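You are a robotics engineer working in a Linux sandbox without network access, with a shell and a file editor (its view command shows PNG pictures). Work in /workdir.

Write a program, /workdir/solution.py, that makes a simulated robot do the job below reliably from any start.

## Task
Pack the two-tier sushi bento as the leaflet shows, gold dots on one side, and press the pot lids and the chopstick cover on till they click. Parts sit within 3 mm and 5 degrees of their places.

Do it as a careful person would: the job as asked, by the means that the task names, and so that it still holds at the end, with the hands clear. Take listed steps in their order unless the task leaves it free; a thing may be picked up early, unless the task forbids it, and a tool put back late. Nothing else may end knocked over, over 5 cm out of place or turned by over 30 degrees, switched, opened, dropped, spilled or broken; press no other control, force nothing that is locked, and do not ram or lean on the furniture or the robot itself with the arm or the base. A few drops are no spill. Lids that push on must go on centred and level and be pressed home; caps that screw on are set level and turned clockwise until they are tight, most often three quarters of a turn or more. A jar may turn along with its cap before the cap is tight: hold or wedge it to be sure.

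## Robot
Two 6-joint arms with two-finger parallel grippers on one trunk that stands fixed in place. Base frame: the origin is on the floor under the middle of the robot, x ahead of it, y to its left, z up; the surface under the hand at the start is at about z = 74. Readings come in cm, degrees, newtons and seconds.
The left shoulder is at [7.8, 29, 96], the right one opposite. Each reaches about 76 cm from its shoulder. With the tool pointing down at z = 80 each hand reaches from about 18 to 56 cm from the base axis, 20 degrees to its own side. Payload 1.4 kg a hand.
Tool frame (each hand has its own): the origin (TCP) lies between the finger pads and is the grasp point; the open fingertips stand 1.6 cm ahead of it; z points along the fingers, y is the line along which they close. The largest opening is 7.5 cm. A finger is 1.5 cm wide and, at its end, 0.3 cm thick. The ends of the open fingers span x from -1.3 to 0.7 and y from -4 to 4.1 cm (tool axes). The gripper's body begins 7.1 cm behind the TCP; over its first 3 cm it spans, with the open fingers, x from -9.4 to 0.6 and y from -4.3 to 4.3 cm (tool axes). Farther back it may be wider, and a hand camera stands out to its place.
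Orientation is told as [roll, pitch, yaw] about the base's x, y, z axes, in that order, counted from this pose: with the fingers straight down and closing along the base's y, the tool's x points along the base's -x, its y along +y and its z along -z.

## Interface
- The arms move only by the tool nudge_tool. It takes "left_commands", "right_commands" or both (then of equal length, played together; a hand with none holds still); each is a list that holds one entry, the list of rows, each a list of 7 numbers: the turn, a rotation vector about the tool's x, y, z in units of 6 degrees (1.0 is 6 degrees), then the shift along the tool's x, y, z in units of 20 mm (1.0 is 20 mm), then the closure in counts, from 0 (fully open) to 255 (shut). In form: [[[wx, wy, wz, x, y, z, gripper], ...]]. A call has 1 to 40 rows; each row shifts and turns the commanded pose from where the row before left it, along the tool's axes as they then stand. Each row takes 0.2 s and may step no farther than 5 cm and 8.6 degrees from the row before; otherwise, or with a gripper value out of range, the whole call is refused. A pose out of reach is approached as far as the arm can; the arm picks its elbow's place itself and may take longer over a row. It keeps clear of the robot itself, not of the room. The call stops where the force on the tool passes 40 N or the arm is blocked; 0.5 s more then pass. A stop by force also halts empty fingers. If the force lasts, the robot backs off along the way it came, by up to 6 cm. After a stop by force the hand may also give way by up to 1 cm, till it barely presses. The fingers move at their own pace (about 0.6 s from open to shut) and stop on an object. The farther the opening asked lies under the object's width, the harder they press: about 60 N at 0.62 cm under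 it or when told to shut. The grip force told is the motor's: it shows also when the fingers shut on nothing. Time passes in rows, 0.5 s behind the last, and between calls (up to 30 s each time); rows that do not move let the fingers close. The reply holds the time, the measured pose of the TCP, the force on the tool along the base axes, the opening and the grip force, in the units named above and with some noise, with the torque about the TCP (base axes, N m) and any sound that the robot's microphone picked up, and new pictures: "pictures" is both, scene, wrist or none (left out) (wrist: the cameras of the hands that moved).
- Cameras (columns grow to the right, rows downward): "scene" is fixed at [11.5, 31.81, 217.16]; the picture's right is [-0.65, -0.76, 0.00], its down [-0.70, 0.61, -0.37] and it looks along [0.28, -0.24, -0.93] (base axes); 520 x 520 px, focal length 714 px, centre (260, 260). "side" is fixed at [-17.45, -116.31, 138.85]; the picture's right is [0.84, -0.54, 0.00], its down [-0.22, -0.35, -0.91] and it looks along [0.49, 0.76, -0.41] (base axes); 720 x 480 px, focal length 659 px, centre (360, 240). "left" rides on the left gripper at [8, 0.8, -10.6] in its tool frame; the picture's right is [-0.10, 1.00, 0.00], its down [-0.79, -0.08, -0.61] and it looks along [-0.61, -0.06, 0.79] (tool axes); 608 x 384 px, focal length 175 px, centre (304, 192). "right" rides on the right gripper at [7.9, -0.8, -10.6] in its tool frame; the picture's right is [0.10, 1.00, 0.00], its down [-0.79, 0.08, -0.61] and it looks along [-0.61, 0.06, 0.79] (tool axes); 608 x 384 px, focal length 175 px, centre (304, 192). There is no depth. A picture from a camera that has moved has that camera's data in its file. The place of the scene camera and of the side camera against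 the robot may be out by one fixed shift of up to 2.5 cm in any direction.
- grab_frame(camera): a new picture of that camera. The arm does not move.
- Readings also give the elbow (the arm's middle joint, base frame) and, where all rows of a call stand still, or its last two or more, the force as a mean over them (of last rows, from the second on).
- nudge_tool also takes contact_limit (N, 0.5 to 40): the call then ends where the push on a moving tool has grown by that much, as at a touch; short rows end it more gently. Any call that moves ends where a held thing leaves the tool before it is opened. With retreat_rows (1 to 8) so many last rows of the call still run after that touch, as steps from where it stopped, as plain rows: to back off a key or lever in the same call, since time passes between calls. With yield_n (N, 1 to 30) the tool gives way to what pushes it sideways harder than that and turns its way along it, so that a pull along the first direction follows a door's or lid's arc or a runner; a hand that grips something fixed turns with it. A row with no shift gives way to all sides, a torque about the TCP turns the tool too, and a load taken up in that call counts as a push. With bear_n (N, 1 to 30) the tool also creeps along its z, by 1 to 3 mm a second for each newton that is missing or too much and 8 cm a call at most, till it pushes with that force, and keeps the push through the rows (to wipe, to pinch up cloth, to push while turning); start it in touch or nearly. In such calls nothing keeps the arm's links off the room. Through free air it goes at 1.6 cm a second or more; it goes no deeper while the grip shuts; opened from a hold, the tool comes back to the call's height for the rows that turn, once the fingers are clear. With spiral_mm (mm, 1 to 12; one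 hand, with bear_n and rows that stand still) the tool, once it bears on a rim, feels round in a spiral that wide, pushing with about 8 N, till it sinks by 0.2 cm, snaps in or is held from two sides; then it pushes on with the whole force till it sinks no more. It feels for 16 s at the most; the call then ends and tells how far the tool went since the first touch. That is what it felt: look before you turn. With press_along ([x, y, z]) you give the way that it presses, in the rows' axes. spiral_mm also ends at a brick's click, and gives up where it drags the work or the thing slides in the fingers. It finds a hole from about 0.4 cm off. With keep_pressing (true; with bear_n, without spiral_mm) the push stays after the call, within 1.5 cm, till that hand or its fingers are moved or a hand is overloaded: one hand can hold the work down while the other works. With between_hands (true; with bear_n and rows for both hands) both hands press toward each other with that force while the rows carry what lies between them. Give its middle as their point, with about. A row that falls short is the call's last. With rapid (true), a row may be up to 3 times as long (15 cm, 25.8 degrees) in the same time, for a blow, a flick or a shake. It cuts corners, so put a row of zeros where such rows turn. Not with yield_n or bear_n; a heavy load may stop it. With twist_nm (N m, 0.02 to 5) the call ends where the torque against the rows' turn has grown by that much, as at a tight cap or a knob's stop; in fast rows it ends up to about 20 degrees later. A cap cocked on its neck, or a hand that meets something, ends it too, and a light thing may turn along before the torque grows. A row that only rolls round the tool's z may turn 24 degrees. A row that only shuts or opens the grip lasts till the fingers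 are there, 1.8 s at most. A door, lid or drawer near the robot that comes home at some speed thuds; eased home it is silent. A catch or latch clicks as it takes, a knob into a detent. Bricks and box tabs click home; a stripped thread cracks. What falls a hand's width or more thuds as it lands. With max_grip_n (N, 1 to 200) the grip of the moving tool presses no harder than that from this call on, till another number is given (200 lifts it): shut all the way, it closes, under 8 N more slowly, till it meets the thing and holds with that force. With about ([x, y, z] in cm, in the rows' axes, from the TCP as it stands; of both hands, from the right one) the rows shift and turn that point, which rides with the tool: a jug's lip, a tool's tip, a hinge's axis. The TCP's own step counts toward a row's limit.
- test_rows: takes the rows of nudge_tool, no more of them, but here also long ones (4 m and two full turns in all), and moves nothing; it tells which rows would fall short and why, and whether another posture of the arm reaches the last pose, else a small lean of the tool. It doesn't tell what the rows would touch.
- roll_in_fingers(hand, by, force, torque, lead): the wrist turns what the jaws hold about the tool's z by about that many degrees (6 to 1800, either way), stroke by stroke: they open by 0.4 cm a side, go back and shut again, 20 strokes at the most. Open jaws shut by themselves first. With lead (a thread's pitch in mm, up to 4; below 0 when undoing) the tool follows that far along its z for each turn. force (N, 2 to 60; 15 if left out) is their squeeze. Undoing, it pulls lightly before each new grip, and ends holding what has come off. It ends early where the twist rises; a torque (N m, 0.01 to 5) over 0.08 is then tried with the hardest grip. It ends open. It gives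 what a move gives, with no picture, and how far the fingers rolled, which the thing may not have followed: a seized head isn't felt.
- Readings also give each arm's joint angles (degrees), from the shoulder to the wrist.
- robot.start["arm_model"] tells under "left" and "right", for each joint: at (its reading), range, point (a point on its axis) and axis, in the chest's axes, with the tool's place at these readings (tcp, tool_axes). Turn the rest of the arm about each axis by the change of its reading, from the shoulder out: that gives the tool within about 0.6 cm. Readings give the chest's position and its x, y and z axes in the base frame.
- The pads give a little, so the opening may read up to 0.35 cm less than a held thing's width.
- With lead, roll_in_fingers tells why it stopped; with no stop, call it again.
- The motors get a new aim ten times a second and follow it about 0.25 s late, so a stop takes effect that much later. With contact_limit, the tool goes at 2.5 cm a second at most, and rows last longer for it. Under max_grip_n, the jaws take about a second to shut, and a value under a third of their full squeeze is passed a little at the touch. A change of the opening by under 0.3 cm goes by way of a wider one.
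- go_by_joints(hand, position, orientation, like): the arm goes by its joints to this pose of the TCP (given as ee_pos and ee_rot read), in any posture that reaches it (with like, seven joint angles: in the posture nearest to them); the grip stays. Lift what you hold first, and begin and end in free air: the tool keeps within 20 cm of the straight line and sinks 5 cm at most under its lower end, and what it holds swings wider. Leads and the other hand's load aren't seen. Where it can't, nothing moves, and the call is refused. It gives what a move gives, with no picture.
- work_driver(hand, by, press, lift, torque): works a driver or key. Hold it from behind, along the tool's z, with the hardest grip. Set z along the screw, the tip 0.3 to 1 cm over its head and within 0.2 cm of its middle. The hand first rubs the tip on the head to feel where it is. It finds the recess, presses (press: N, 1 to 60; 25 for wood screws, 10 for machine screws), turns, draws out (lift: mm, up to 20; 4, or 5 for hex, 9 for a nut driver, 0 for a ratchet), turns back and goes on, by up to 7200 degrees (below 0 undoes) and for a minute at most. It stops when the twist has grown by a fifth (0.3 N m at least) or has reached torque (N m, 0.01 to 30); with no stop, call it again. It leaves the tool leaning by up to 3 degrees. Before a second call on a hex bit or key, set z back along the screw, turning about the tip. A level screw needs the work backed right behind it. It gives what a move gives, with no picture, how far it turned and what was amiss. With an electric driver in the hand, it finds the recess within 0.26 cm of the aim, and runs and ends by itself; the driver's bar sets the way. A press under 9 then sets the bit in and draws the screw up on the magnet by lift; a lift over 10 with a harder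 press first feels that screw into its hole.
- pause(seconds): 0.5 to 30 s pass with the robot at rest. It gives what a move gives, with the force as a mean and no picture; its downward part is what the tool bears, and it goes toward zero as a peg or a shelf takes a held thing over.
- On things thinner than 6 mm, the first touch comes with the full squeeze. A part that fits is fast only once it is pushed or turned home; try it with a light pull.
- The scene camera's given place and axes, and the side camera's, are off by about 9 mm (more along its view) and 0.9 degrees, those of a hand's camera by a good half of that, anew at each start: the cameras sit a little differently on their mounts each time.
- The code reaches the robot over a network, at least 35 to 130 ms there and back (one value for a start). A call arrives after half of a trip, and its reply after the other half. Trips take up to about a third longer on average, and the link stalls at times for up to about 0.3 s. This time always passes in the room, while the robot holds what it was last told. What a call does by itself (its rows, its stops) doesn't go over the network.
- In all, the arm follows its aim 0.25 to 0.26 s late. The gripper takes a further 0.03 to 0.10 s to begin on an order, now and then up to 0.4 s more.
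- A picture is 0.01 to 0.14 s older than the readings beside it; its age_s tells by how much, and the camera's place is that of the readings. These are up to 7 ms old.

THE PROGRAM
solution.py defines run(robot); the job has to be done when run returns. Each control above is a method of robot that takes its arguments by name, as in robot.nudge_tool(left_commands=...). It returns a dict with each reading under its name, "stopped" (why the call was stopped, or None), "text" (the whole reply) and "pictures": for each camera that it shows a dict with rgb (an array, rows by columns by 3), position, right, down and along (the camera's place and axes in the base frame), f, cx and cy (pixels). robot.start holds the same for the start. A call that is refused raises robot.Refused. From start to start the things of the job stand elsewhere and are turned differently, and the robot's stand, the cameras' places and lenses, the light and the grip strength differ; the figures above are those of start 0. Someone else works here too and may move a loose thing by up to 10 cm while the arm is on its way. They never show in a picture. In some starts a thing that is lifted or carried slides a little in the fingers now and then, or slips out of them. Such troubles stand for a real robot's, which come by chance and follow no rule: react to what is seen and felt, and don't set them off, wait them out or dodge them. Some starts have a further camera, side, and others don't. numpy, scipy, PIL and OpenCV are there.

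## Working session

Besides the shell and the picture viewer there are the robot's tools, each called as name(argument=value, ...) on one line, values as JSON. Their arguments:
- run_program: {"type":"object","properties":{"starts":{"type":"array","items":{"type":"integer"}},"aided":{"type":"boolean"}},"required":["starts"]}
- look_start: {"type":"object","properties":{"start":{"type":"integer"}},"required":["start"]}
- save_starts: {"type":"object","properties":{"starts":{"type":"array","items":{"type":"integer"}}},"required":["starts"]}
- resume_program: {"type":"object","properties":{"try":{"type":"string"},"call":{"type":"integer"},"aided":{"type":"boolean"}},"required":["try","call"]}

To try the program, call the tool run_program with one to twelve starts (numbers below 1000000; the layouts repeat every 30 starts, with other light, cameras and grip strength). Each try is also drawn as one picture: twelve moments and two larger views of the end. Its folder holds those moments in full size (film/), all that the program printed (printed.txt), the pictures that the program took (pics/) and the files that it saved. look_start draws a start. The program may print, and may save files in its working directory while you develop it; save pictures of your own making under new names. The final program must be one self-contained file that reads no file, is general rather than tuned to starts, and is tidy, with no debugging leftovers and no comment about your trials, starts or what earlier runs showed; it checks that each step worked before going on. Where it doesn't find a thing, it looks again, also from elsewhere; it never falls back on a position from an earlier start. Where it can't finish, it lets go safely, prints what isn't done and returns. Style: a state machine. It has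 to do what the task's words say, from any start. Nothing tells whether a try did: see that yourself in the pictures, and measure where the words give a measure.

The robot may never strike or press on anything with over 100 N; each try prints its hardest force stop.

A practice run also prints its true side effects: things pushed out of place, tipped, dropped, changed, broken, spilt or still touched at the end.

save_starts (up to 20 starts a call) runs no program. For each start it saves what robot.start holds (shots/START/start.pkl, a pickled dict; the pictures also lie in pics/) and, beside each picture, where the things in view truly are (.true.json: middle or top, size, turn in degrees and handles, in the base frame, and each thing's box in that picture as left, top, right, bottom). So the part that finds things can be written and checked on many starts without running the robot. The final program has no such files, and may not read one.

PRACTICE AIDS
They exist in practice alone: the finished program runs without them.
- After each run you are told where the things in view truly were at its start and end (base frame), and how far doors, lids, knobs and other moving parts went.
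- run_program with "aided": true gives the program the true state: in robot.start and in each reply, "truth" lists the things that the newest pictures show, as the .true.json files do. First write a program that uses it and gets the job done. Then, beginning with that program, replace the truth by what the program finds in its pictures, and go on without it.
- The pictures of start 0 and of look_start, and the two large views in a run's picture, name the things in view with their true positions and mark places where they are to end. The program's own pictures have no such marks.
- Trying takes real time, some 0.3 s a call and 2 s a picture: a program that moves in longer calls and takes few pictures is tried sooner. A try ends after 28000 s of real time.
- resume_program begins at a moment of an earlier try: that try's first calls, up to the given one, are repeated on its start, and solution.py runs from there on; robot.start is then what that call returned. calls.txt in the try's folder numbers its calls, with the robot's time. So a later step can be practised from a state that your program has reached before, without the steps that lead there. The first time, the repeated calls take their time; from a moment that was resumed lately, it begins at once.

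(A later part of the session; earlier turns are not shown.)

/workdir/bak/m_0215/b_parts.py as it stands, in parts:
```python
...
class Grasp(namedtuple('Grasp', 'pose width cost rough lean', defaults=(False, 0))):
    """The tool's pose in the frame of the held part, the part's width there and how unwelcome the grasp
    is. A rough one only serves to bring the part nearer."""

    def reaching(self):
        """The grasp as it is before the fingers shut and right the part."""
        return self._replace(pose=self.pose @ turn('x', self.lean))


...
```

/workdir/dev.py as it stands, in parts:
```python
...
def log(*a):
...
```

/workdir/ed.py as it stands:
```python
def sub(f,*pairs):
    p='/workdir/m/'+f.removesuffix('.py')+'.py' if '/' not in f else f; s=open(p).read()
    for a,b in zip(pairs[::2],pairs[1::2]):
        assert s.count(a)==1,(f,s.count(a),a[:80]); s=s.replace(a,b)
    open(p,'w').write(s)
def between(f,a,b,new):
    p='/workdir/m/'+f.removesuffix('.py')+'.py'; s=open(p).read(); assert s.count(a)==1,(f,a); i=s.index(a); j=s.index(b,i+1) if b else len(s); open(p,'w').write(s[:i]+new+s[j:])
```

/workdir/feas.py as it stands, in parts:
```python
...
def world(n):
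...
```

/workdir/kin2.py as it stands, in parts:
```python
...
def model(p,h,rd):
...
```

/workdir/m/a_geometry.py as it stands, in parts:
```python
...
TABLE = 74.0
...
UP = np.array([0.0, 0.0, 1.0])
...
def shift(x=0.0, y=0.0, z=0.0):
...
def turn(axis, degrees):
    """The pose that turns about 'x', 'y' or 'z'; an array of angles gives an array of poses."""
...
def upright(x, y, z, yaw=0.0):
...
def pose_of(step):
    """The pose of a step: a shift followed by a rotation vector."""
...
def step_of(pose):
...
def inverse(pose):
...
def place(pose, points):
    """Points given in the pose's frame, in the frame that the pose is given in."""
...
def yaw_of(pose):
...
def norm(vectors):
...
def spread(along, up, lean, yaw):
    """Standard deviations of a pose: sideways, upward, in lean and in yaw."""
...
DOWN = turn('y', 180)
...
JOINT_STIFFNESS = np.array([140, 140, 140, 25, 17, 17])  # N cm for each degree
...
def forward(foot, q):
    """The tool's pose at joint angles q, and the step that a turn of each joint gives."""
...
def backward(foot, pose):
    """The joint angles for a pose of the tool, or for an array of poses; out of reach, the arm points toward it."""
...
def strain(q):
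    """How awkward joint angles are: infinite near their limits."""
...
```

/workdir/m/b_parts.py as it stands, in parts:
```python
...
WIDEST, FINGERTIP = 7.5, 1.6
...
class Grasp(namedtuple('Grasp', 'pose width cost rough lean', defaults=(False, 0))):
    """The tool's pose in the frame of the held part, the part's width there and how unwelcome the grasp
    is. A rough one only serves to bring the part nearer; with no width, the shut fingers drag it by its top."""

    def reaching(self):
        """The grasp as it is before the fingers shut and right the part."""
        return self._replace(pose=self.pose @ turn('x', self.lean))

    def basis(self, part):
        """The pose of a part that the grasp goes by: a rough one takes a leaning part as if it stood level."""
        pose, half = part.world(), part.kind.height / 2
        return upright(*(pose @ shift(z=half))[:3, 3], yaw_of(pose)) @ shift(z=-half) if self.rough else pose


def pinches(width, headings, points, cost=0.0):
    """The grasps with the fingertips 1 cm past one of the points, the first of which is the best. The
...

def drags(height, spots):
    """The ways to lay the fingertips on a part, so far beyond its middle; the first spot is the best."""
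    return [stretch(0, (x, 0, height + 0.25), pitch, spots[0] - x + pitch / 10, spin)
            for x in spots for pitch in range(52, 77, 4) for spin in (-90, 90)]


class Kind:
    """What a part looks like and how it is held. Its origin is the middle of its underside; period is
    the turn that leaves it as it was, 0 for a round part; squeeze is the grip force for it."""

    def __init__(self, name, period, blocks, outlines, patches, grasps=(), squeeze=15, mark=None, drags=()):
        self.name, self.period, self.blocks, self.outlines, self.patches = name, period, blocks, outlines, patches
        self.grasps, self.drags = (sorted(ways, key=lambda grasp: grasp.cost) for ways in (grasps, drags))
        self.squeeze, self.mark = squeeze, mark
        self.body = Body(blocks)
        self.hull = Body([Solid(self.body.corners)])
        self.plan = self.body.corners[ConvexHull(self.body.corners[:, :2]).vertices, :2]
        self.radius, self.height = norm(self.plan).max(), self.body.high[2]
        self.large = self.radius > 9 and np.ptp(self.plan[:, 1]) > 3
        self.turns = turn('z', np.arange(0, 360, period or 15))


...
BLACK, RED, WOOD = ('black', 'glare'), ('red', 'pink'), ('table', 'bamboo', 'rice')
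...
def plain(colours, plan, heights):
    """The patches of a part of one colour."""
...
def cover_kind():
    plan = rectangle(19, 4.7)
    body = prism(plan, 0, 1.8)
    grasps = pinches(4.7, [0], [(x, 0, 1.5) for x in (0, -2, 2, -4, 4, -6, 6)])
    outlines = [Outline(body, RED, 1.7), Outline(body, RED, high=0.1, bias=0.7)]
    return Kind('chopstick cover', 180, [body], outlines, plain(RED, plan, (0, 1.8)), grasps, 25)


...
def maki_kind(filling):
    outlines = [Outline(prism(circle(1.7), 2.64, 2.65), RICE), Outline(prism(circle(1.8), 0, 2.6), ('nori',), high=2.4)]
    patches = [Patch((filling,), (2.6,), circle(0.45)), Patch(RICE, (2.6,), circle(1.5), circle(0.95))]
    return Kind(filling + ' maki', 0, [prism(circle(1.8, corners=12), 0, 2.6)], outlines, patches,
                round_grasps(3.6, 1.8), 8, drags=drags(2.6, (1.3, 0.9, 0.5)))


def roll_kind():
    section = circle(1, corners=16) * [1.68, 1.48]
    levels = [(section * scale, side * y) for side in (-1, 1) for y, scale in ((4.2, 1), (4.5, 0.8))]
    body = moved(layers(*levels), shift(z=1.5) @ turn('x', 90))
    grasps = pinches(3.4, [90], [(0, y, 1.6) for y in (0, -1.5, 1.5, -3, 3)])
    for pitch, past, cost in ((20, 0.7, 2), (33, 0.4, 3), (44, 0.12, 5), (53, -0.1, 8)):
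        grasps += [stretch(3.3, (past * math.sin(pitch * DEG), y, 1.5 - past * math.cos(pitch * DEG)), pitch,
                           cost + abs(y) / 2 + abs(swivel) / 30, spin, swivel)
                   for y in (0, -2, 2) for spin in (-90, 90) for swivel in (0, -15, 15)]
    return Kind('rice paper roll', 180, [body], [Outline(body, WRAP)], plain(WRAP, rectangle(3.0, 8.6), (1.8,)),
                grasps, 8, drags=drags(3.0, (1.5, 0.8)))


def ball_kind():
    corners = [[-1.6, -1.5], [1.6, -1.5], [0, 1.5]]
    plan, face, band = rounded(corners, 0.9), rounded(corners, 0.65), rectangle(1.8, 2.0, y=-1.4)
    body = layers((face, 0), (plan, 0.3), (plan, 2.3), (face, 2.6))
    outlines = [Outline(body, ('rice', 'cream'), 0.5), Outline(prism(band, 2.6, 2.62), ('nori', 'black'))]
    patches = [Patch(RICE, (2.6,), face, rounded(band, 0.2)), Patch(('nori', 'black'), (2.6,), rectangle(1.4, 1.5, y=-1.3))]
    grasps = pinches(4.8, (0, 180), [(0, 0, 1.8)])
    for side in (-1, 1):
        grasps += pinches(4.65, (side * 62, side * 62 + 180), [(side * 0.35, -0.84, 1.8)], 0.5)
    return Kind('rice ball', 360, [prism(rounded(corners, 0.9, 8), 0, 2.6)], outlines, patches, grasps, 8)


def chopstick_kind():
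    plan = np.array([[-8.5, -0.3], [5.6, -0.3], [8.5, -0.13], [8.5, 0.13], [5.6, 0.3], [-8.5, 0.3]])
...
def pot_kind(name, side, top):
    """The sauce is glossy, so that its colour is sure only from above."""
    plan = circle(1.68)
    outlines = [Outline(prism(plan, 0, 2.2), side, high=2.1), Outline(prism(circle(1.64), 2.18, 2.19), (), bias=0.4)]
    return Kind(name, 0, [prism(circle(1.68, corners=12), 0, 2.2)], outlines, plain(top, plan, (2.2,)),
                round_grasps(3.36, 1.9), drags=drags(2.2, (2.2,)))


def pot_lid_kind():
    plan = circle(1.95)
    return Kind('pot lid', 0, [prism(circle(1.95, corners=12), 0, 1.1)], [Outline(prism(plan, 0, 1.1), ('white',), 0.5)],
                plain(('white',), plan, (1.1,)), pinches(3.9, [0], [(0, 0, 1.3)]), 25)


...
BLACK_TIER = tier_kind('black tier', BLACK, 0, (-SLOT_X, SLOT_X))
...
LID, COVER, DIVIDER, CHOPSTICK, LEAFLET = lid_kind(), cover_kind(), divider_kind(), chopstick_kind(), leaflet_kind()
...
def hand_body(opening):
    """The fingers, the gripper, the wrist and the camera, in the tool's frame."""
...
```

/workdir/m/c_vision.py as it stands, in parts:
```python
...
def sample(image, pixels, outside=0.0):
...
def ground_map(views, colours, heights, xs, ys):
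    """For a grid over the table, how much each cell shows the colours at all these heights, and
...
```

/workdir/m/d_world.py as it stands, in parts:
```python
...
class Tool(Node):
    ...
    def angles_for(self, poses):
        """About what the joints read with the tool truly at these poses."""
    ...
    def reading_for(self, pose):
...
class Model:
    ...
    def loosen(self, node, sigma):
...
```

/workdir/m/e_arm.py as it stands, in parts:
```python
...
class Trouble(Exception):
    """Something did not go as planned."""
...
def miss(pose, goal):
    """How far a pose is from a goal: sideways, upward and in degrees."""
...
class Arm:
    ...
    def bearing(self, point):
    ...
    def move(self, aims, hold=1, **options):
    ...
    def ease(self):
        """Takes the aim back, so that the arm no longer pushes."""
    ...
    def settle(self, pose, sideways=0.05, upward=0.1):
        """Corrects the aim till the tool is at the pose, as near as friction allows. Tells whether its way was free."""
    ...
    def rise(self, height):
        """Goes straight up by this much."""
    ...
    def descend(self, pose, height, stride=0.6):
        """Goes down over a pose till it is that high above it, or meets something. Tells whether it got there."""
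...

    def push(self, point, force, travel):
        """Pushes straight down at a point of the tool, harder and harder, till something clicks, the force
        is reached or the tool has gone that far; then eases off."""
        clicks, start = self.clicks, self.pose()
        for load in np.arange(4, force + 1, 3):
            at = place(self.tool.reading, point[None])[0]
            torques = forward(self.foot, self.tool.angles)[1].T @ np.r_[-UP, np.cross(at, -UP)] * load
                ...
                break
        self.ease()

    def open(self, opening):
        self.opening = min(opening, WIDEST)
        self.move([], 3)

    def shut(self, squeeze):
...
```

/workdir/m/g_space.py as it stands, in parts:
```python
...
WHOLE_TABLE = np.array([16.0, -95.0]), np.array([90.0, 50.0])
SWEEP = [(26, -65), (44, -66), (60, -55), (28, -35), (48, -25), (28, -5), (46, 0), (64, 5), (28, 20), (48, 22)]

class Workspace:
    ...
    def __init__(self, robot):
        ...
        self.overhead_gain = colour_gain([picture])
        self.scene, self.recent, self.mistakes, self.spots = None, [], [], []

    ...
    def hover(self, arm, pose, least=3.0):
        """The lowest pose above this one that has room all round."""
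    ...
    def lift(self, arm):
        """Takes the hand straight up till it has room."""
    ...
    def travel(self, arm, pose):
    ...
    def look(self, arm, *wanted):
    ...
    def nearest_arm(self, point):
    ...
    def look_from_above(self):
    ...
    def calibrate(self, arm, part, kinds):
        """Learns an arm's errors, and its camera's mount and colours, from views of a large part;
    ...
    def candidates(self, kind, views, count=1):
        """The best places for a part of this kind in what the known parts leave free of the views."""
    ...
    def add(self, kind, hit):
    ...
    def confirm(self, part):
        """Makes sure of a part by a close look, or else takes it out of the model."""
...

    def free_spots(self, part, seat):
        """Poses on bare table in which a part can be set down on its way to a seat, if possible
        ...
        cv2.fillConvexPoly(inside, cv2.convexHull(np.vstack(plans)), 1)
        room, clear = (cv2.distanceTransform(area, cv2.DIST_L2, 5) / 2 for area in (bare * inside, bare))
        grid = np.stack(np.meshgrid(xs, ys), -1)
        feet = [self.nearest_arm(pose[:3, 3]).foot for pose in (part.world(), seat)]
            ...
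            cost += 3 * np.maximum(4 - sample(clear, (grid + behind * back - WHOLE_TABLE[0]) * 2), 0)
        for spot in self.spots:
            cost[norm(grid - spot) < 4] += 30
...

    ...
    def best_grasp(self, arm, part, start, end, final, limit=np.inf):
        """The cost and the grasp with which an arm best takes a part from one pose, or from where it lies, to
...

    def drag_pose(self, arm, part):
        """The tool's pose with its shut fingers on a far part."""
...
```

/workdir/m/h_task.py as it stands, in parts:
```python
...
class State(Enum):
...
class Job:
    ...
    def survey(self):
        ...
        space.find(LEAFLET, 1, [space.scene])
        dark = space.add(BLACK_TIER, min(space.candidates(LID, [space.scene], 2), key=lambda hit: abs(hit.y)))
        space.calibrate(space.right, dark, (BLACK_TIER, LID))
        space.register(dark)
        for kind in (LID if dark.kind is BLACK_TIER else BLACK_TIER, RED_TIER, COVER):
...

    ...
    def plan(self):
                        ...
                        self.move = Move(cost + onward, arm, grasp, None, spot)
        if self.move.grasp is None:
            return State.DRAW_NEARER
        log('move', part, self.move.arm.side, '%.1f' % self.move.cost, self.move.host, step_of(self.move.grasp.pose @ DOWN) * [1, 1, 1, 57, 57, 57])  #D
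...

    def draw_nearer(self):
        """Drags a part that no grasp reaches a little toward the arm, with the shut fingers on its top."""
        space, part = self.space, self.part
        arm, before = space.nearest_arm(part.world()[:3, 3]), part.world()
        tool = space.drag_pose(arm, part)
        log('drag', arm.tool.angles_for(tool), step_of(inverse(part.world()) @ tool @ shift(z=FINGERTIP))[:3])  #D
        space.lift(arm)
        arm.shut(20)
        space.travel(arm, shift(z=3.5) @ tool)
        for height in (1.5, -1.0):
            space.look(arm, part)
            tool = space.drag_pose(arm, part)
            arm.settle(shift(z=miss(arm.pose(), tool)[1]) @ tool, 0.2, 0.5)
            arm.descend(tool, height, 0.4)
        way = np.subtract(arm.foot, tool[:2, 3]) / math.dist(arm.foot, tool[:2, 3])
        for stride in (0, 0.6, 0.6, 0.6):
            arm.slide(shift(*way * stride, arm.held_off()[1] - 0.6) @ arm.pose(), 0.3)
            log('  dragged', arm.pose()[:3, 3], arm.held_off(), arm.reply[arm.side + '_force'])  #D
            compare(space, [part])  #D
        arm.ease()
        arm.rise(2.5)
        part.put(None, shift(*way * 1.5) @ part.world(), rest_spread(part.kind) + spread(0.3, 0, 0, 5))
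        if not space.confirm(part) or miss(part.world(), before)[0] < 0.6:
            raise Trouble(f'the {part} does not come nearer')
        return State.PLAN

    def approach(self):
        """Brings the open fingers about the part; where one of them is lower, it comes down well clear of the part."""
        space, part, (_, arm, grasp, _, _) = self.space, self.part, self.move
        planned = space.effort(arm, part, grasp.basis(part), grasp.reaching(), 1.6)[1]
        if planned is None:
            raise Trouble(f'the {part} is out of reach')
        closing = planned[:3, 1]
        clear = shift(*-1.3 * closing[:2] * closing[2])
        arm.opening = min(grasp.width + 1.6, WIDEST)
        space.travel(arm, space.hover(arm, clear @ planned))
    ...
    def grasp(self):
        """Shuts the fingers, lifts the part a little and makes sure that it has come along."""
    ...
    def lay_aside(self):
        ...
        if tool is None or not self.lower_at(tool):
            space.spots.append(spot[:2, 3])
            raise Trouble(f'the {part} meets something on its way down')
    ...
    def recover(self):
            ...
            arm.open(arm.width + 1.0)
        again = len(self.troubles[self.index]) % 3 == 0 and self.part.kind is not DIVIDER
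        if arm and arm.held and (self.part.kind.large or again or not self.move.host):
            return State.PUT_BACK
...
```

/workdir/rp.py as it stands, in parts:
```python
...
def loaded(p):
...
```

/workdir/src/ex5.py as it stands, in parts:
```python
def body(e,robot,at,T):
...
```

View /workdir/v/a.png

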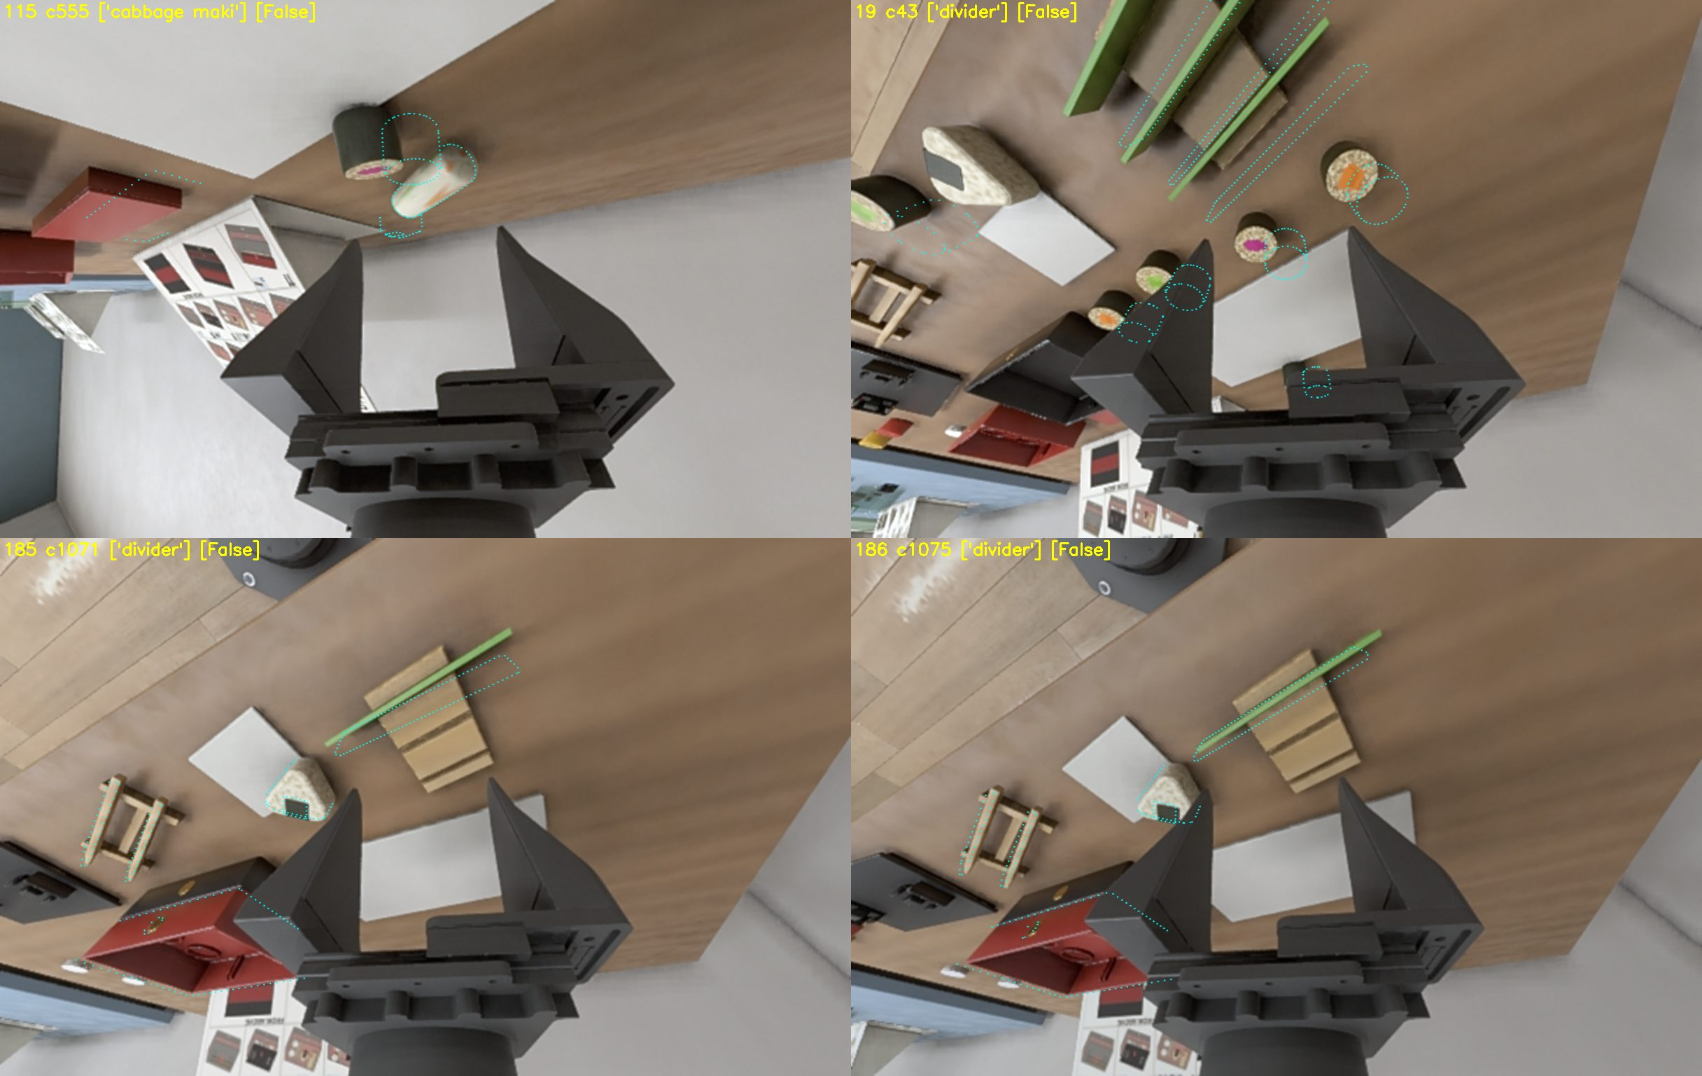

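```bash
cd /workdir && cat rp.py; sed -n 110,256p m/d_world.py
```

```text
"""replay: python3 rp.py RUN [upto]"""
import glob,sys,os,pickle,numpy as np
from PIL import Image
src=''.join(open(f).read() for f in sorted(glob.glob('/workdir/m/*.py')))+'\n'+open('/workdir/dev.py').read()
exec(compile(src,'all','exec'))
def recording(run):
    d='/workdir/runs/'+run; L=pickle.load(open(d+'/replies.pkl','rb')); E=pickle.load(open(d+'/events.pkl','rb'))
    R={}; files={c:sorted(glob.glob(f'{d}/pics/*_{c}.png'),key=lambda f:int(os.path.basename(f).split('_')[0])) for c in('scene','left','right','side')}
    for n,a,o in L:
        R[o['call']]=o
        for c,p in o['pictures'].items(): p['file']=files[c].pop(0)
    return R,E
def loaded(p):
    return dict(p,rgb=np.array(Image.open(p['file']))[...,:3])
def replay(run,upto=99999,snaps=False,each=None):
    R,E=recording(run); out='/tmp/rp/'+run; os.makedirs(out,exist_ok=True); os.chdir(out)
    for f in glob.glob('s*.jpg'): os.remove(f)
    DEV.update(n=0,calls=0,file=open('log.txt','w'),snap=snaps,truth={})
    class Rb: start=dict(R[0],pictures={c:loaded(p) for c,p in R[0]['pictures'].items()})
    Arm.open=Arm.rise=Workspace.lift=lambda *a:None
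    sp=Workspace(Rb); now=0; arms={a.side:a for a in sp.arms}
    def dec(t):
        k,v=t
        if k=='P': return [n for n in sp.model.nodes if isinstance(n,Part)][v]
        if k=='A': return arms[v]
        if k=='K': return ALL_KINDS[v]
        if k=='L': return [dec(x) for x in v]
        if k=='pic': return loaded(next(iter(R[v]['pictures'].values())))
        if k=='reply': return R[v]
        if k=='V': return v
        return globals()[k](*v)
    A={o['call']:a for n,a,o in pickle.load(open(f'/workdir/runs/{run}/replies.pkl','rb'))}
    for call,name,args in E:
        if call>upto: break
        while now<call:
            now+=1; o=R[now]
            for s in arms:
                if s+'_commands' in A[now]: arms[s].take(o)
            if o.get('truth'): DEV['truth']=o['truth']['things'] if isinstance(o['truth'],dict) else o['truth']
            if 'scene' in o['pictures']: sp.scene=View(loaded(o['pictures']['scene']),sp.overhead_gain,sp.overhead.world())
        DEV['calls']=call; a=[dec(x) for x in args]
        if each: each(sp,call,name,a,'before')
        try: r=getattr(sp,name)(*a)
        except Trouble as t: log('TROUBLE',t); r=None
        if each: each(sp,call,name,a,r)
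    os.chdir('/workdir'); return sp
if __name__=='__main__': replay(sys.argv[1],int(sys.argv[2]) if sys.argv[2:] else 99999,1)
        angles = self.angles_for(pose)
        return forward(self.foot, angles - self.mixing(angles)[:, 6:] @ self.errors[6:])[0]

    def pose_at(self, angles):
        true = forward((0, 0), angles + self.mixing(angles) @ self.errors)[0]
        return self.parent.world() @ shift(z=-SHOULDER_HEIGHT) @ true


class Model:
    """All nodes with their joint covariance: a Kalman filter over poses."""

    def __init__(self):
        self.nodes, self.parts = [], []
        self.covariance = np.zeros((0, 0))

    def add(self, node, sigma):
        span = slice(len(self.covariance), len(self.covariance) + len(sigma))
        self.covariance = np.pad(self.covariance, (0, len(sigma)))
        self.nodes.append(node)
        self.forget(span, sigma)
        return span

    def fade(self, span, kept, sigma):
        self.covariance[span] *= kept[:, None]
        self.covariance[:, span] *= kept
        self.covariance[span, span] += np.diag((1 - kept ** 2) * np.square(sigma))

    def forget(self, span, sigma):
        self.fade(span, np.zeros(len(sigma)), sigma)

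    def hand_over(self, node, parent):
        """Fixes a node to another parent, keeping what is known of its pose."""
        pose, jacobian, _ = self.relation(node, parent)
        self.covariance[node.span] = jacobian @ self.covariance
        self.covariance[:, node.span] = self.covariance @ jacobian.T
        node.parent, node.pose = parent, pose

    def loosen(self, node, sigma):
        self.covariance[node.span, node.span] += np.diag(np.square(sigma))

    def relation(self, node, other):
        """The node's pose in the other's frame, its jacobian in the node's axes and its covariance."""
        pose = node.world()
        jacobian = adjoint(inverse(pose)) @ (node.jacobian() - (other.jacobian() if other else 0))
        return inverse(frame(other)) @ pose, jacobian, jacobian @ self.covariance @ jacobian.T + 1e-9 * np.eye(6)

    def absorb(self, node, other, fit):
        """Corrects all nodes by a fit of this node in the other's frame."""
        relative, jacobian, prior = self.relation(node, other)
        gain = self.covariance @ jacobian.T @ np.linalg.inv(prior)
        target = relative @ pose_of(fit.step)
        for _ in range(2):
            change = gain @ step_of(inverse(node.world()) @ frame(other) @ target)
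            for each in self.nodes:
                if change[each.span].any():
                    each.correct(change[each.span])
        self.covariance -= gain @ (prior - np.linalg.inv(np.linalg.inv(prior) + fit.information)) @ gain.T
        self.covariance = (self.covariance + self.covariance.T) / 2

    def visible(self, part, eye, points, poses=None):
        """Which points of a part's outline can be told from the eye: no part is in front of them,
        and no large one of the same colours behind. poses holds parts that are taken to lie elsewhere."""
        free = np.ones(len(points), bool)
        middle, rays = points.mean(0), (points - eye) / norm(points - eye)[:, None]
        size, sight = norm(points - middle).max(), (middle - eye) / norm(middle - eye)
        for other in self.parts:
            pose = poses[other] if poses and other in poses else other.world()
            if other is part or norm(np.cross(pose[:3, 3] - eye, sight)) > size + other.kind.radius + other.kind.height:
                continue
            alike = (part.kind.large and other.kind.large and other.parent is None and other.family() == [other]
                     and other.kind.patches[0].colours == part.kind.patches[0].colours)
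            local = place(inverse(pose), np.vstack([eye, points + rays * (30 if alike else -0.4)]))
            for block in other.kind.blocks:
                free &= ~block.hides(local[0], local[1:], 0.12)
        return free

    def fit(self, view, camera, part, members, start, reaches):
        """Fits the outlines of some parts that move as one with this part."""
        relative, _, prior = self.relation(part, camera)
        view.pose = camera.world()
        inner = {each: inverse(part.world()) @ each.world() for each in members + part.family()}

        def contours(pose):
            poses = {each: view.pose @ pose @ inner[each] for each in inner}
            for member in members:
                for outline in member.kind.outlines:
                    points, along = outline_points(view, outline, pose @ inner[member])
                    if len(points) > 2:
                        free = self.visible(member, view.pose[:3, 3], place(poses[member], points), poses)
                        if free.any():
                            yield outline, place(inner[member], points[free]), along[free] @ inner[member][:3, :3].T

        return fit_outlines(view, contours, relative, prior, start, reaches)

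    def lay_flat(self, part, host, seat):
        """Takes it as known that a part rests level at the height of this seat."""
        step = step_of(inverse(part.world()) @ nearest_turn(0, frame(host) @ seat, part.world()))
        information = np.diag([0, 0, 0.03 ** -2, (0.5 * DEG) ** -2, (0.5 * DEG) ** -2, 0])
        prior = self.relation(part, host)[2]
        step = np.linalg.solve(np.linalg.inv(prior) + information, information @ step)
        self.absorb(part, host, Fit(step, information, 0, 0))


# ------------------------------------------------------------------------------------ the hands

def finger_edges(width):
    """Points on the edges of both fingers in the tool's frame, and the way along them."""
    points, along = [], []
    for side in (-1, 1):
        for line, sense in ((FINGER_BACK, -side), (FINGER_FACE, side)):
            line = (line + [0, width / 2, 0]) * [1, side, 1]
            for a, b in zip(line, line[1:]):
                count = max(3, int(norm(b - a) / 0.15))
                points += [a + (b - a) * (k + 0.5) / count for k in range(count)]
                along += [(b - a) * sense] * count
    return np.array(points), np.array(along)


def hide_gripper(view, tool, width):
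    """Marks the gripper in a hand camera's view; tool is the tool's pose in the camera's frame."""
    mirror = -np.sign(inverse(tool)[1, 3])
    for side in (-1, 1):
        finger = np.vstack([FINGER_BACK, FINGER_FACE, [[0.6, 2.6, -7], [-7, 0.4, -5.5], [-7, 2.6, -7]]])
        for piece in ([0, 1, 3, 4, 5], [1, 2, 5, 6, 7, 8, 9]):
            view.cover(place(tool, (finger[piece] + [0, width / 2, 0]) * [1, side, 1]), 2)
    view.cover(place(tool, np.array([[0.7, mirror * (y - width / 2), z] for y in (-2.6, 3.6) for z in (-5.6, -8)])), 2)
    view.cover(place(tool, np.array([[0.7, y, z] for y in (-4.6, 4.6) for z in (-6.9, -13)])), 2)


def fit_fingers(model, pictures, gain, camera, width):
    """Finds a hand camera's mount from the fingers, which stay sharp in the mean of its pictures."""
    view = View(dict(pictures[0], rgb=np.mean([picture['rgb'] for picture in pictures], 0)), gain, camera.world())
    light = np.log(cv2.GaussianBlur(view.rgb.mean(2), (0, 0), 1.2) + 15)
    view.maps['finger',] = np.clip((cv2.dilate(light, np.ones((9, 9), np.uint8)) - light) * 5, 0, 1)
    relative, _, prior = model.relation(camera.parent, camera)
    points, along = finger_edges(width)
    seen = place(relative, points[::3])
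    normals = np.cross(seen, along[::3] @ relative[:3, :3].T)[:, :2]
    normals *= 3 / norm(normals)[:, None]
    shifts = np.mgrid[-1.2:1.21:0.12, -1.2:1.21:0.12, -2.2:2.21:0.2].reshape(3, -1).T
    pixels = view.pixels(seen + shifts[:, None])
    contrast = np.clip(sample(light, pixels + normals) - sample(light, pixels - normals), -0.3, 0.3).mean(1)
    start = np.r_[shifts[contrast.argmax()] @ relative[:3, :3], 0, 0, 0]
    fit = fit_outlines(view, lambda pose: [(Outline(None, ('finger',)), points, along)], relative, prior, start, (4, 3, 2, 2))
    if fit.share > 0.5:
        model.absorb(camera.parent, camera, fit)
    return fit.share > 0.5
```

```bash
cd /workdir && cp -r m bak/m_0400 && cat > e1.py <<'E'
from ed import *
# parts
sub('b_parts', '''    is. A rough one only serves to bring the part nearer; with no width, the shut fingers drag it by its top."""''', '''    is. A rough one only serves to bring the part nearer."""''')
between('b_parts', 'def drags(height', 'class Kind:', '')
sub('b_parts', '''squeeze is the grip force for it."""''', '''squeeze is the grip force for it. The fingertips
    can drag it by the spots on its top; for a small part, their x counts away from the arm."""''',
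 'squeeze=15, mark=None, drags=()):', 'squeeze=15, mark=None, spots=()):',
 '''        self.grasps, self.drags = (sorted(ways, key=lambda grasp: grasp.cost) for ways in (grasps, drags))
        self.squeeze, self.mark = squeeze, mark''', '''        self.grasps, self.squeeze, self.mark, self.spots = sorted(grasps, key=lambda grasp: grasp.cost), squeeze, mark, spots''',
 "plain(RED, plan, (0, 1.8)), grasps, 25)", "plain(RED, plan, (0, 1.8)), grasps, 25,\n                spots=[(x, y, 1.8) for y in (0, -1.3, 1.3) for x in (-7.8, 7.8)])",
 "drags=drags(2.6, (1.3, 0.9, 0.5))", "spots=[(x, 0, 2.6) for x in (1.1, 0.6)]",
 "drags=drags(3.0, (1.5, 0.8))", "spots=[(x, 0, 3.0) for x in (1.6, 0.8)]",
 "outlines, patches, grasps, 8)\n\n\ndef chopstick", "outlines, patches, grasps, 8,\n                spots=[(0.3, 0, 2.6)])\n\n\ndef chopstick",
 "drags=drags(2.2, (2.2,))", "spots=[(2.2, 0, 2.2)]",
 "pinches(3.9, [0], [(0, 0, 1.3)]), 25)", "pinches(3.9, [0], [(0, 0, 1.3)]), 25, spots=[(x, 0, 1.1) for x in (0.6, -0.3)])")
# arm
between('e_arm', '    def push(self', '    def open(self', '''    def loaded(self, pose, point, force):
        """The aim at which the tool, reading this pose, pushes with a force at one of its points."""
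        angles = backward(self.foot, pose)
        torques = forward(self.foot, angles)[1].T @ np.r_[force, np.cross(place(pose, point[None])[0], force)]
        return forward(self.foot, angles + self.sag + torques / JOINT_STIFFNESS)[0]

    def push(self, point, force, travel):
        """Pushes straight down at a point of the tool, harder and harder, till something clicks, the force
        is reached or the tool has gone that far; then eases off."""
        clicks, start = self.clicks, self.pose()
        for load in np.arange(4, force + 1, 3):
            aim = self.loaded(self.tool.reading, point, -load * UP)
            self.move([self.aim @ pose_of(step_of(inverse(self.aim) @ aim) / 2), aim])
            log('    push', load, (self.pose() - start)[:3, 3], self.reply[self.side + '_force'], self.reply[self.side + '_moment'], self.clicks)  #D
            if self.clicks > clicks or miss(self.pose(), start)[1] < -travel or miss(self.pose(), start)[0] > 0.8:
                break
        self.ease()

    def stroke(self, pose, force=5.0):
        """Draws the fingertips to a pose, as they press on something."""
        start, end = self.tool.reading, self.tool.reading_for(pose)
        step, way = step_of(inverse(start) @ end), (end - start)[:3, 3]
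        self.move([self.loaded(start @ pose_of(step * share), FINGERTIP * UP, force * (0.25 * way / norm(way) * (share > 0) - UP))
                   for share in np.linspace(0, 1, 2 + int(norm(way) / 0.4))])

''')
# space
sub('g_space', "self.scene, self.recent, self.mistakes, self.spots = None", "self.scene, self.recent, self.mistakes, self.bad_spots = None",
 "for spot in self.spots:", "for spot in self.bad_spots:")
between('g_space', '    def free_spots(self', '        room, clear = ', '''    def bare_table(self, part):
        """Two maps, with two cells to the cm: of where the table is bare but for this part, and of the area that the parts span."""
        xs, ys = (np.arange(a, b, 0.5, np.float32) for a, b in zip(*WHOLE_TABLE))
        bare = ground_map([self.scene], ('table', 'sheen'), [TABLE], xs, ys)[0]
        bare = (cv2.medianBlur(bare, 3) > 0.5).astype(np.uint8)
        plans = []
        for other in self.model.parts:
            plans.append(((place(other.world(), other.kind.body.corners)[:, :2] - WHOLE_TABLE[0]) * 2).astype(np.int32))
            cv2.fillConvexPoly(bare, cv2.convexHull(plans[-1]), int(other is part))
        return bare, cv2.fillConvexPoly(np.zeros_like(bare), cv2.convexHull(np.vstack(plans)), 1)

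    def free_spots(self, part, seat):
        """Poses on bare table in which a part can be set down on its way to a seat, if possible
        with bare table behind them for a low hand, and away from the spots that have given trouble."""
        self.look_from_above()
        bare, inside = self.bare_table(part)
''')
sub('g_space', "grid = np.stack(np.meshgrid(xs, ys), -1)", "grid = WHOLE_TABLE[0] + np.stack(np.indices(bare.shape)[::-1], -1) / 2")
between('g_space', '    def drag_pose(self', None, '''    def fingertips_fit(self, arm, part, tool):
        gaps, above = self.gaps(hand_body(0), tool, 0.7, (part,))
        return np.isfinite(strain(arm.tool.angles_for(tool))) and min(gaps.min(), above) > 0.5

    def drag_pose(self, arm, part, point):
        """The tool's pose with its shut fingers at this point on top of a part, if there is one."""
        angles = np.array(list(product((0, -20, 20, -40, 40), range(20, 77, 4), (0, -45, 45, -90, 90))))
        heading, pitch, spin = angles.T
        tools = (upright(*point, arm.bearing(point)) @ turn('z', heading) @ turn('y', -pitch) @ turn('z', spin)
                 @ DOWN @ shift(z=-FINGERTIP))
        joints = arm.tool.angles_for(shift(z=1.5) @ tools)
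        costs = strain(joints) + (np.maximum(70 - joints[:, 2], 0) / 20) ** 2 + pitch / 40
        return next((tools[k] for k in np.argsort(costs) if costs[k] < np.inf and self.fingertips_fit(arm, part, tools[k])), None)

    def drag_way(self, arm, part, tool, axes, limit):
        """The cost of the best way, in steps along these axes, on which the tool can drag a part to where
        it is easy to grasp, and the tool's poses on it."""
        start, bare = part.world(), self.bare_table(part)[0].astype(np.float32)
        tips = (tool @ shift(z=FINGERTIP))[:3, 3]
        queue, seen, best = [(0.0, (0, 0), [])], set(), (limit, None)
        while queue and queue[0][0] < best[0]:
            cost, cell, tools = heappop(queue)
            way = axes @ cell
            pose = shift(*way) @ start
            at = upright(*tips + way, arm.bearing(tips + way) - arm.bearing(tips)) @ shift(*-tips) @ tool
            if cell in seen:
                continue
            seen.add(cell)
            if tools:
                if self.gaps(part.kind.hull, pose, 0.6, (part,))[0].min() < 0.5 or not self.fingertips_fit(arm, part, at):
                    continue
                grasping = self.best_grasp(arm, part, pose, pose, False, best[0] - cost)[0]
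                best = (cost + grasping, tools + [at]) if cost + grasping < best[0] else best
            for step in NEIGHBOURS:
                rim = place(shift(*axes @ step) @ pose, part.kind.body.corners)[:, :2]
                cluttered = 1 - sample(bare, (rim[None] - WHOLE_TABLE[0]) * 2).mean()
                heappush(queue, (cost + norm(axes @ step) * (0.2 + cluttered) + 1e-6 * len(queue), tuple(cell + step), tools + [at]))
        return best

    def drag_plan(self, arm, part):
        """The tool's poses for dragging a part that is hard to grasp where it lies."""
        pose, best = part.world(), (25.0, None)
        frame = upright(*pose[:3, 3], yaw_of(pose) if part.kind.large else arm.bearing(pose[:3, 3]))
        for point in place(frame, np.reshape(part.kind.spots, (-1, 3))):
            tool = self.drag_pose(arm, part, point + 0.3 * UP)
            if tool is not None:
                cost, tools = self.drag_way(arm, part, tool, frame[:3, :2] * (2.0 if part.kind.large else 1.25), best[0])
                best = (cost - 1.5, tools) if tools else best
        if best[1] is None:
            raise Trouble(f'the {part} is out of reach')
        return best[1]
''')
sub('g_space', "SWEEP = [", "NEIGHBOURS = np.array([step for step in product((-1, 0, 1), repeat=2) if any(step)])\nSWEEP = [")
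# task
between('h_task', '    def draw_nearer(self', '    def approach(self', '''    def draw_nearer(self):
        """Drags a part to where it is easy to grasp, with the shut fingers on its top."""
        space, part = self.space, self.part
        arm, start = space.nearest_arm(part.world()[:3, 3]), part.world()
        tools = space.drag_plan(arm, part)
        log('drag', len(tools), arm.tool.angles_for(tools[0]), (tools[0] - start)[:3, 3], (tools[-1] - tools[0])[:3, 3])  #D
        space.lift(arm)
        arm.shut(20)
        space.travel(arm, space.hover(arm, tools[0]))
        for height in (1.5, -1.0):
            if space.look(arm, part)[0] is False or miss(part.world(), start)[0] > 2:
                raise Trouble(f'the {part} is not where it was')
            tool = shift(*(part.world() - start)[:3, 3]) @ tools[0]
            arm.settle(shift(z=miss(arm.pose(), tool)[1]) @ tool, 0.2, 0.5)
            arm.descend(tool, height, 0.4)
        if abs(miss(arm.pose(), tool)[1]) > 0.8:
            raise Trouble(f'the fingers do not come down on the {part}')
        offset, lag = shift(*(arm.pose() - tools[0])[:3, 3]), 0
        for tool in tools[1:]:
            before, expected = arm.pose(), part.world()
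            arm.stroke(offset @ tool)
            expected = part.pose = shift(*(arm.pose() - before)[:2, 3]) @ expected
            self.model.loosen(part, spread(0.3, 0, 0, 2))
            seen = space.look(arm, part)[0]
            lag += miss(part.world(), expected)[0]
            log('  dragged', (arm.pose() - tool)[:3, 3], (part.world() - expected)[:3, 3], arm.reply[arm.side + '_force'])  #D
            if seen is False or lag > part.kind.radius / 3 + 0.4:
                break
        arm.ease()
        arm.rise(2.5)
        if not space.confirm(part) or miss(part.world(), start)[0] < 0.6:
            raise Trouble(f'the {part} does not come nearer')
        return State.PLAN

''')
sub('h_task', "space.spots.append(", "space.bad_spots.append(",
 "        if self.move.grasp is None:\n", "        if self.move.grasp is None:\n",
 '''        again = len(self.troubles[self.index]) % 3 == 0 and self.part.kind is not DIVIDER
        if arm and arm.held and (self.part.kind.large or again or not self.move.host):''',
 '''        again = len(self.troubles[self.index]) % 3 == 0 and self.step.kind is not DIVIDER
        if arm and arm.held and (self.step.kind.large or again or not self.move.host):''',
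 '''        dark = space.add(BLACK_TIER, min(space.candidates(LID, [space.scene], 2), key=lambda hit: abs(hit.y)))
        space.calibrate(space.right, dark, (BLACK_TIER, LID))
''', '''        first = min(space.candidates(LID, [space.scene], 2), key=lambda hit: abs(hit.y))
        dark = space.add(BLACK_TIER, first)
        space.calibrate(space.right, dark, (BLACK_TIER, LID))
        space.look_from_above()
        if miss_from_above: pass
''')
E
grep -n "^import\|^from" m/a_geometry.py; grep -n "def search" -B2 -A48 m/c_vision.py; grep -n "def sample" -A8 m/*.py
```

```text
10:import copy
11:import math
12:from collections import namedtuple
13:from enum import Enum, auto
14:from functools import lru_cache
15:from itertools import product
17:import cv2
18:import numpy as np
19:from scipy.spatial import ConvexHull
20:from scipy.spatial.transform import Rotation
264-
265-
266:def search(views, kind, floor, low, high, yaws=None, count=1):
267-    """The best places for a part that stands at this height with its middle between low and high."""
268-    size = max(norm(patch.area).max() for patch in kind.patches)
269-    cell = 0.45 if size > 10 else 0.22
270-    half = math.ceil(size / cell) + 1
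271-    xs, ys = (np.arange(a - half * cell, b + (half + 1) * cell, cell, np.float32) for a, b in zip(low, high))
272-    maps = [ground_map(views, patch.colours, [floor + z for z in patch.heights], xs, ys) for patch in kind.patches]
273-    if yaws is None:
274-        yaws = np.arange(0, kind.period or 1, 50 / size)
275-    best, best_yaw = 0.0, 0.0
276-    for yaw in yaws:
277-        score = 1.0
278-        for patch, (member, seen) in zip(kind.patches, maps):
279-            mask = stencil(patch, yaw, cell, half)
280-            member, seen = (cv2.matchTemplate(image, mask, cv2.TM_CCORR) for image in (member, seen))
281-            score = score * (member if patch.wanted else seen - member) / np.maximum(seen, 0.6)
282-        best, best_yaw = np.maximum(score, best), np.where(score > best, yaw, best_yaw)
283-    hits = []
284-    for _ in range(count):
285-        row, column = np.unravel_index(best.argmax(), best.shape)
286-        hits.append(Hit(float(best[row, column]), float(xs[column + half]), float(ys[row + half]), best_yaw[row, column]))
287-        taken = rounded(kind.plan, 1.0) @ turn('z', hits[-1].yaw)[:2, :2].T / cell + (column, row)
288-        cv2.fillPoly(best, [taken.round().astype(np.int32)], 0)
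289-    return hits
m/c_vision.py:72:def sample(image, pixels, outside=0.0):
m/c_vision.py-73-    pixels = np.clip(pixels, -1000, 5000).astype(np.float32)
m/c_vision.py-74-    return cv2.remap(image, pixels[..., 0], pixels[..., 1], cv2.INTER_LINEAR, borderValue=outside)
m/c_vision.py-75-
m/c_vision.py-76-
m/c_vision.py-77-class View:
m/c_vision.py-78-    """A picture. pose is where its camera was; clear is 1 where the gripper is not in the way."""
m/c_vision.py-79-
m/c_vision.py-80-    def __init__(self, picture, gain, pose):
```

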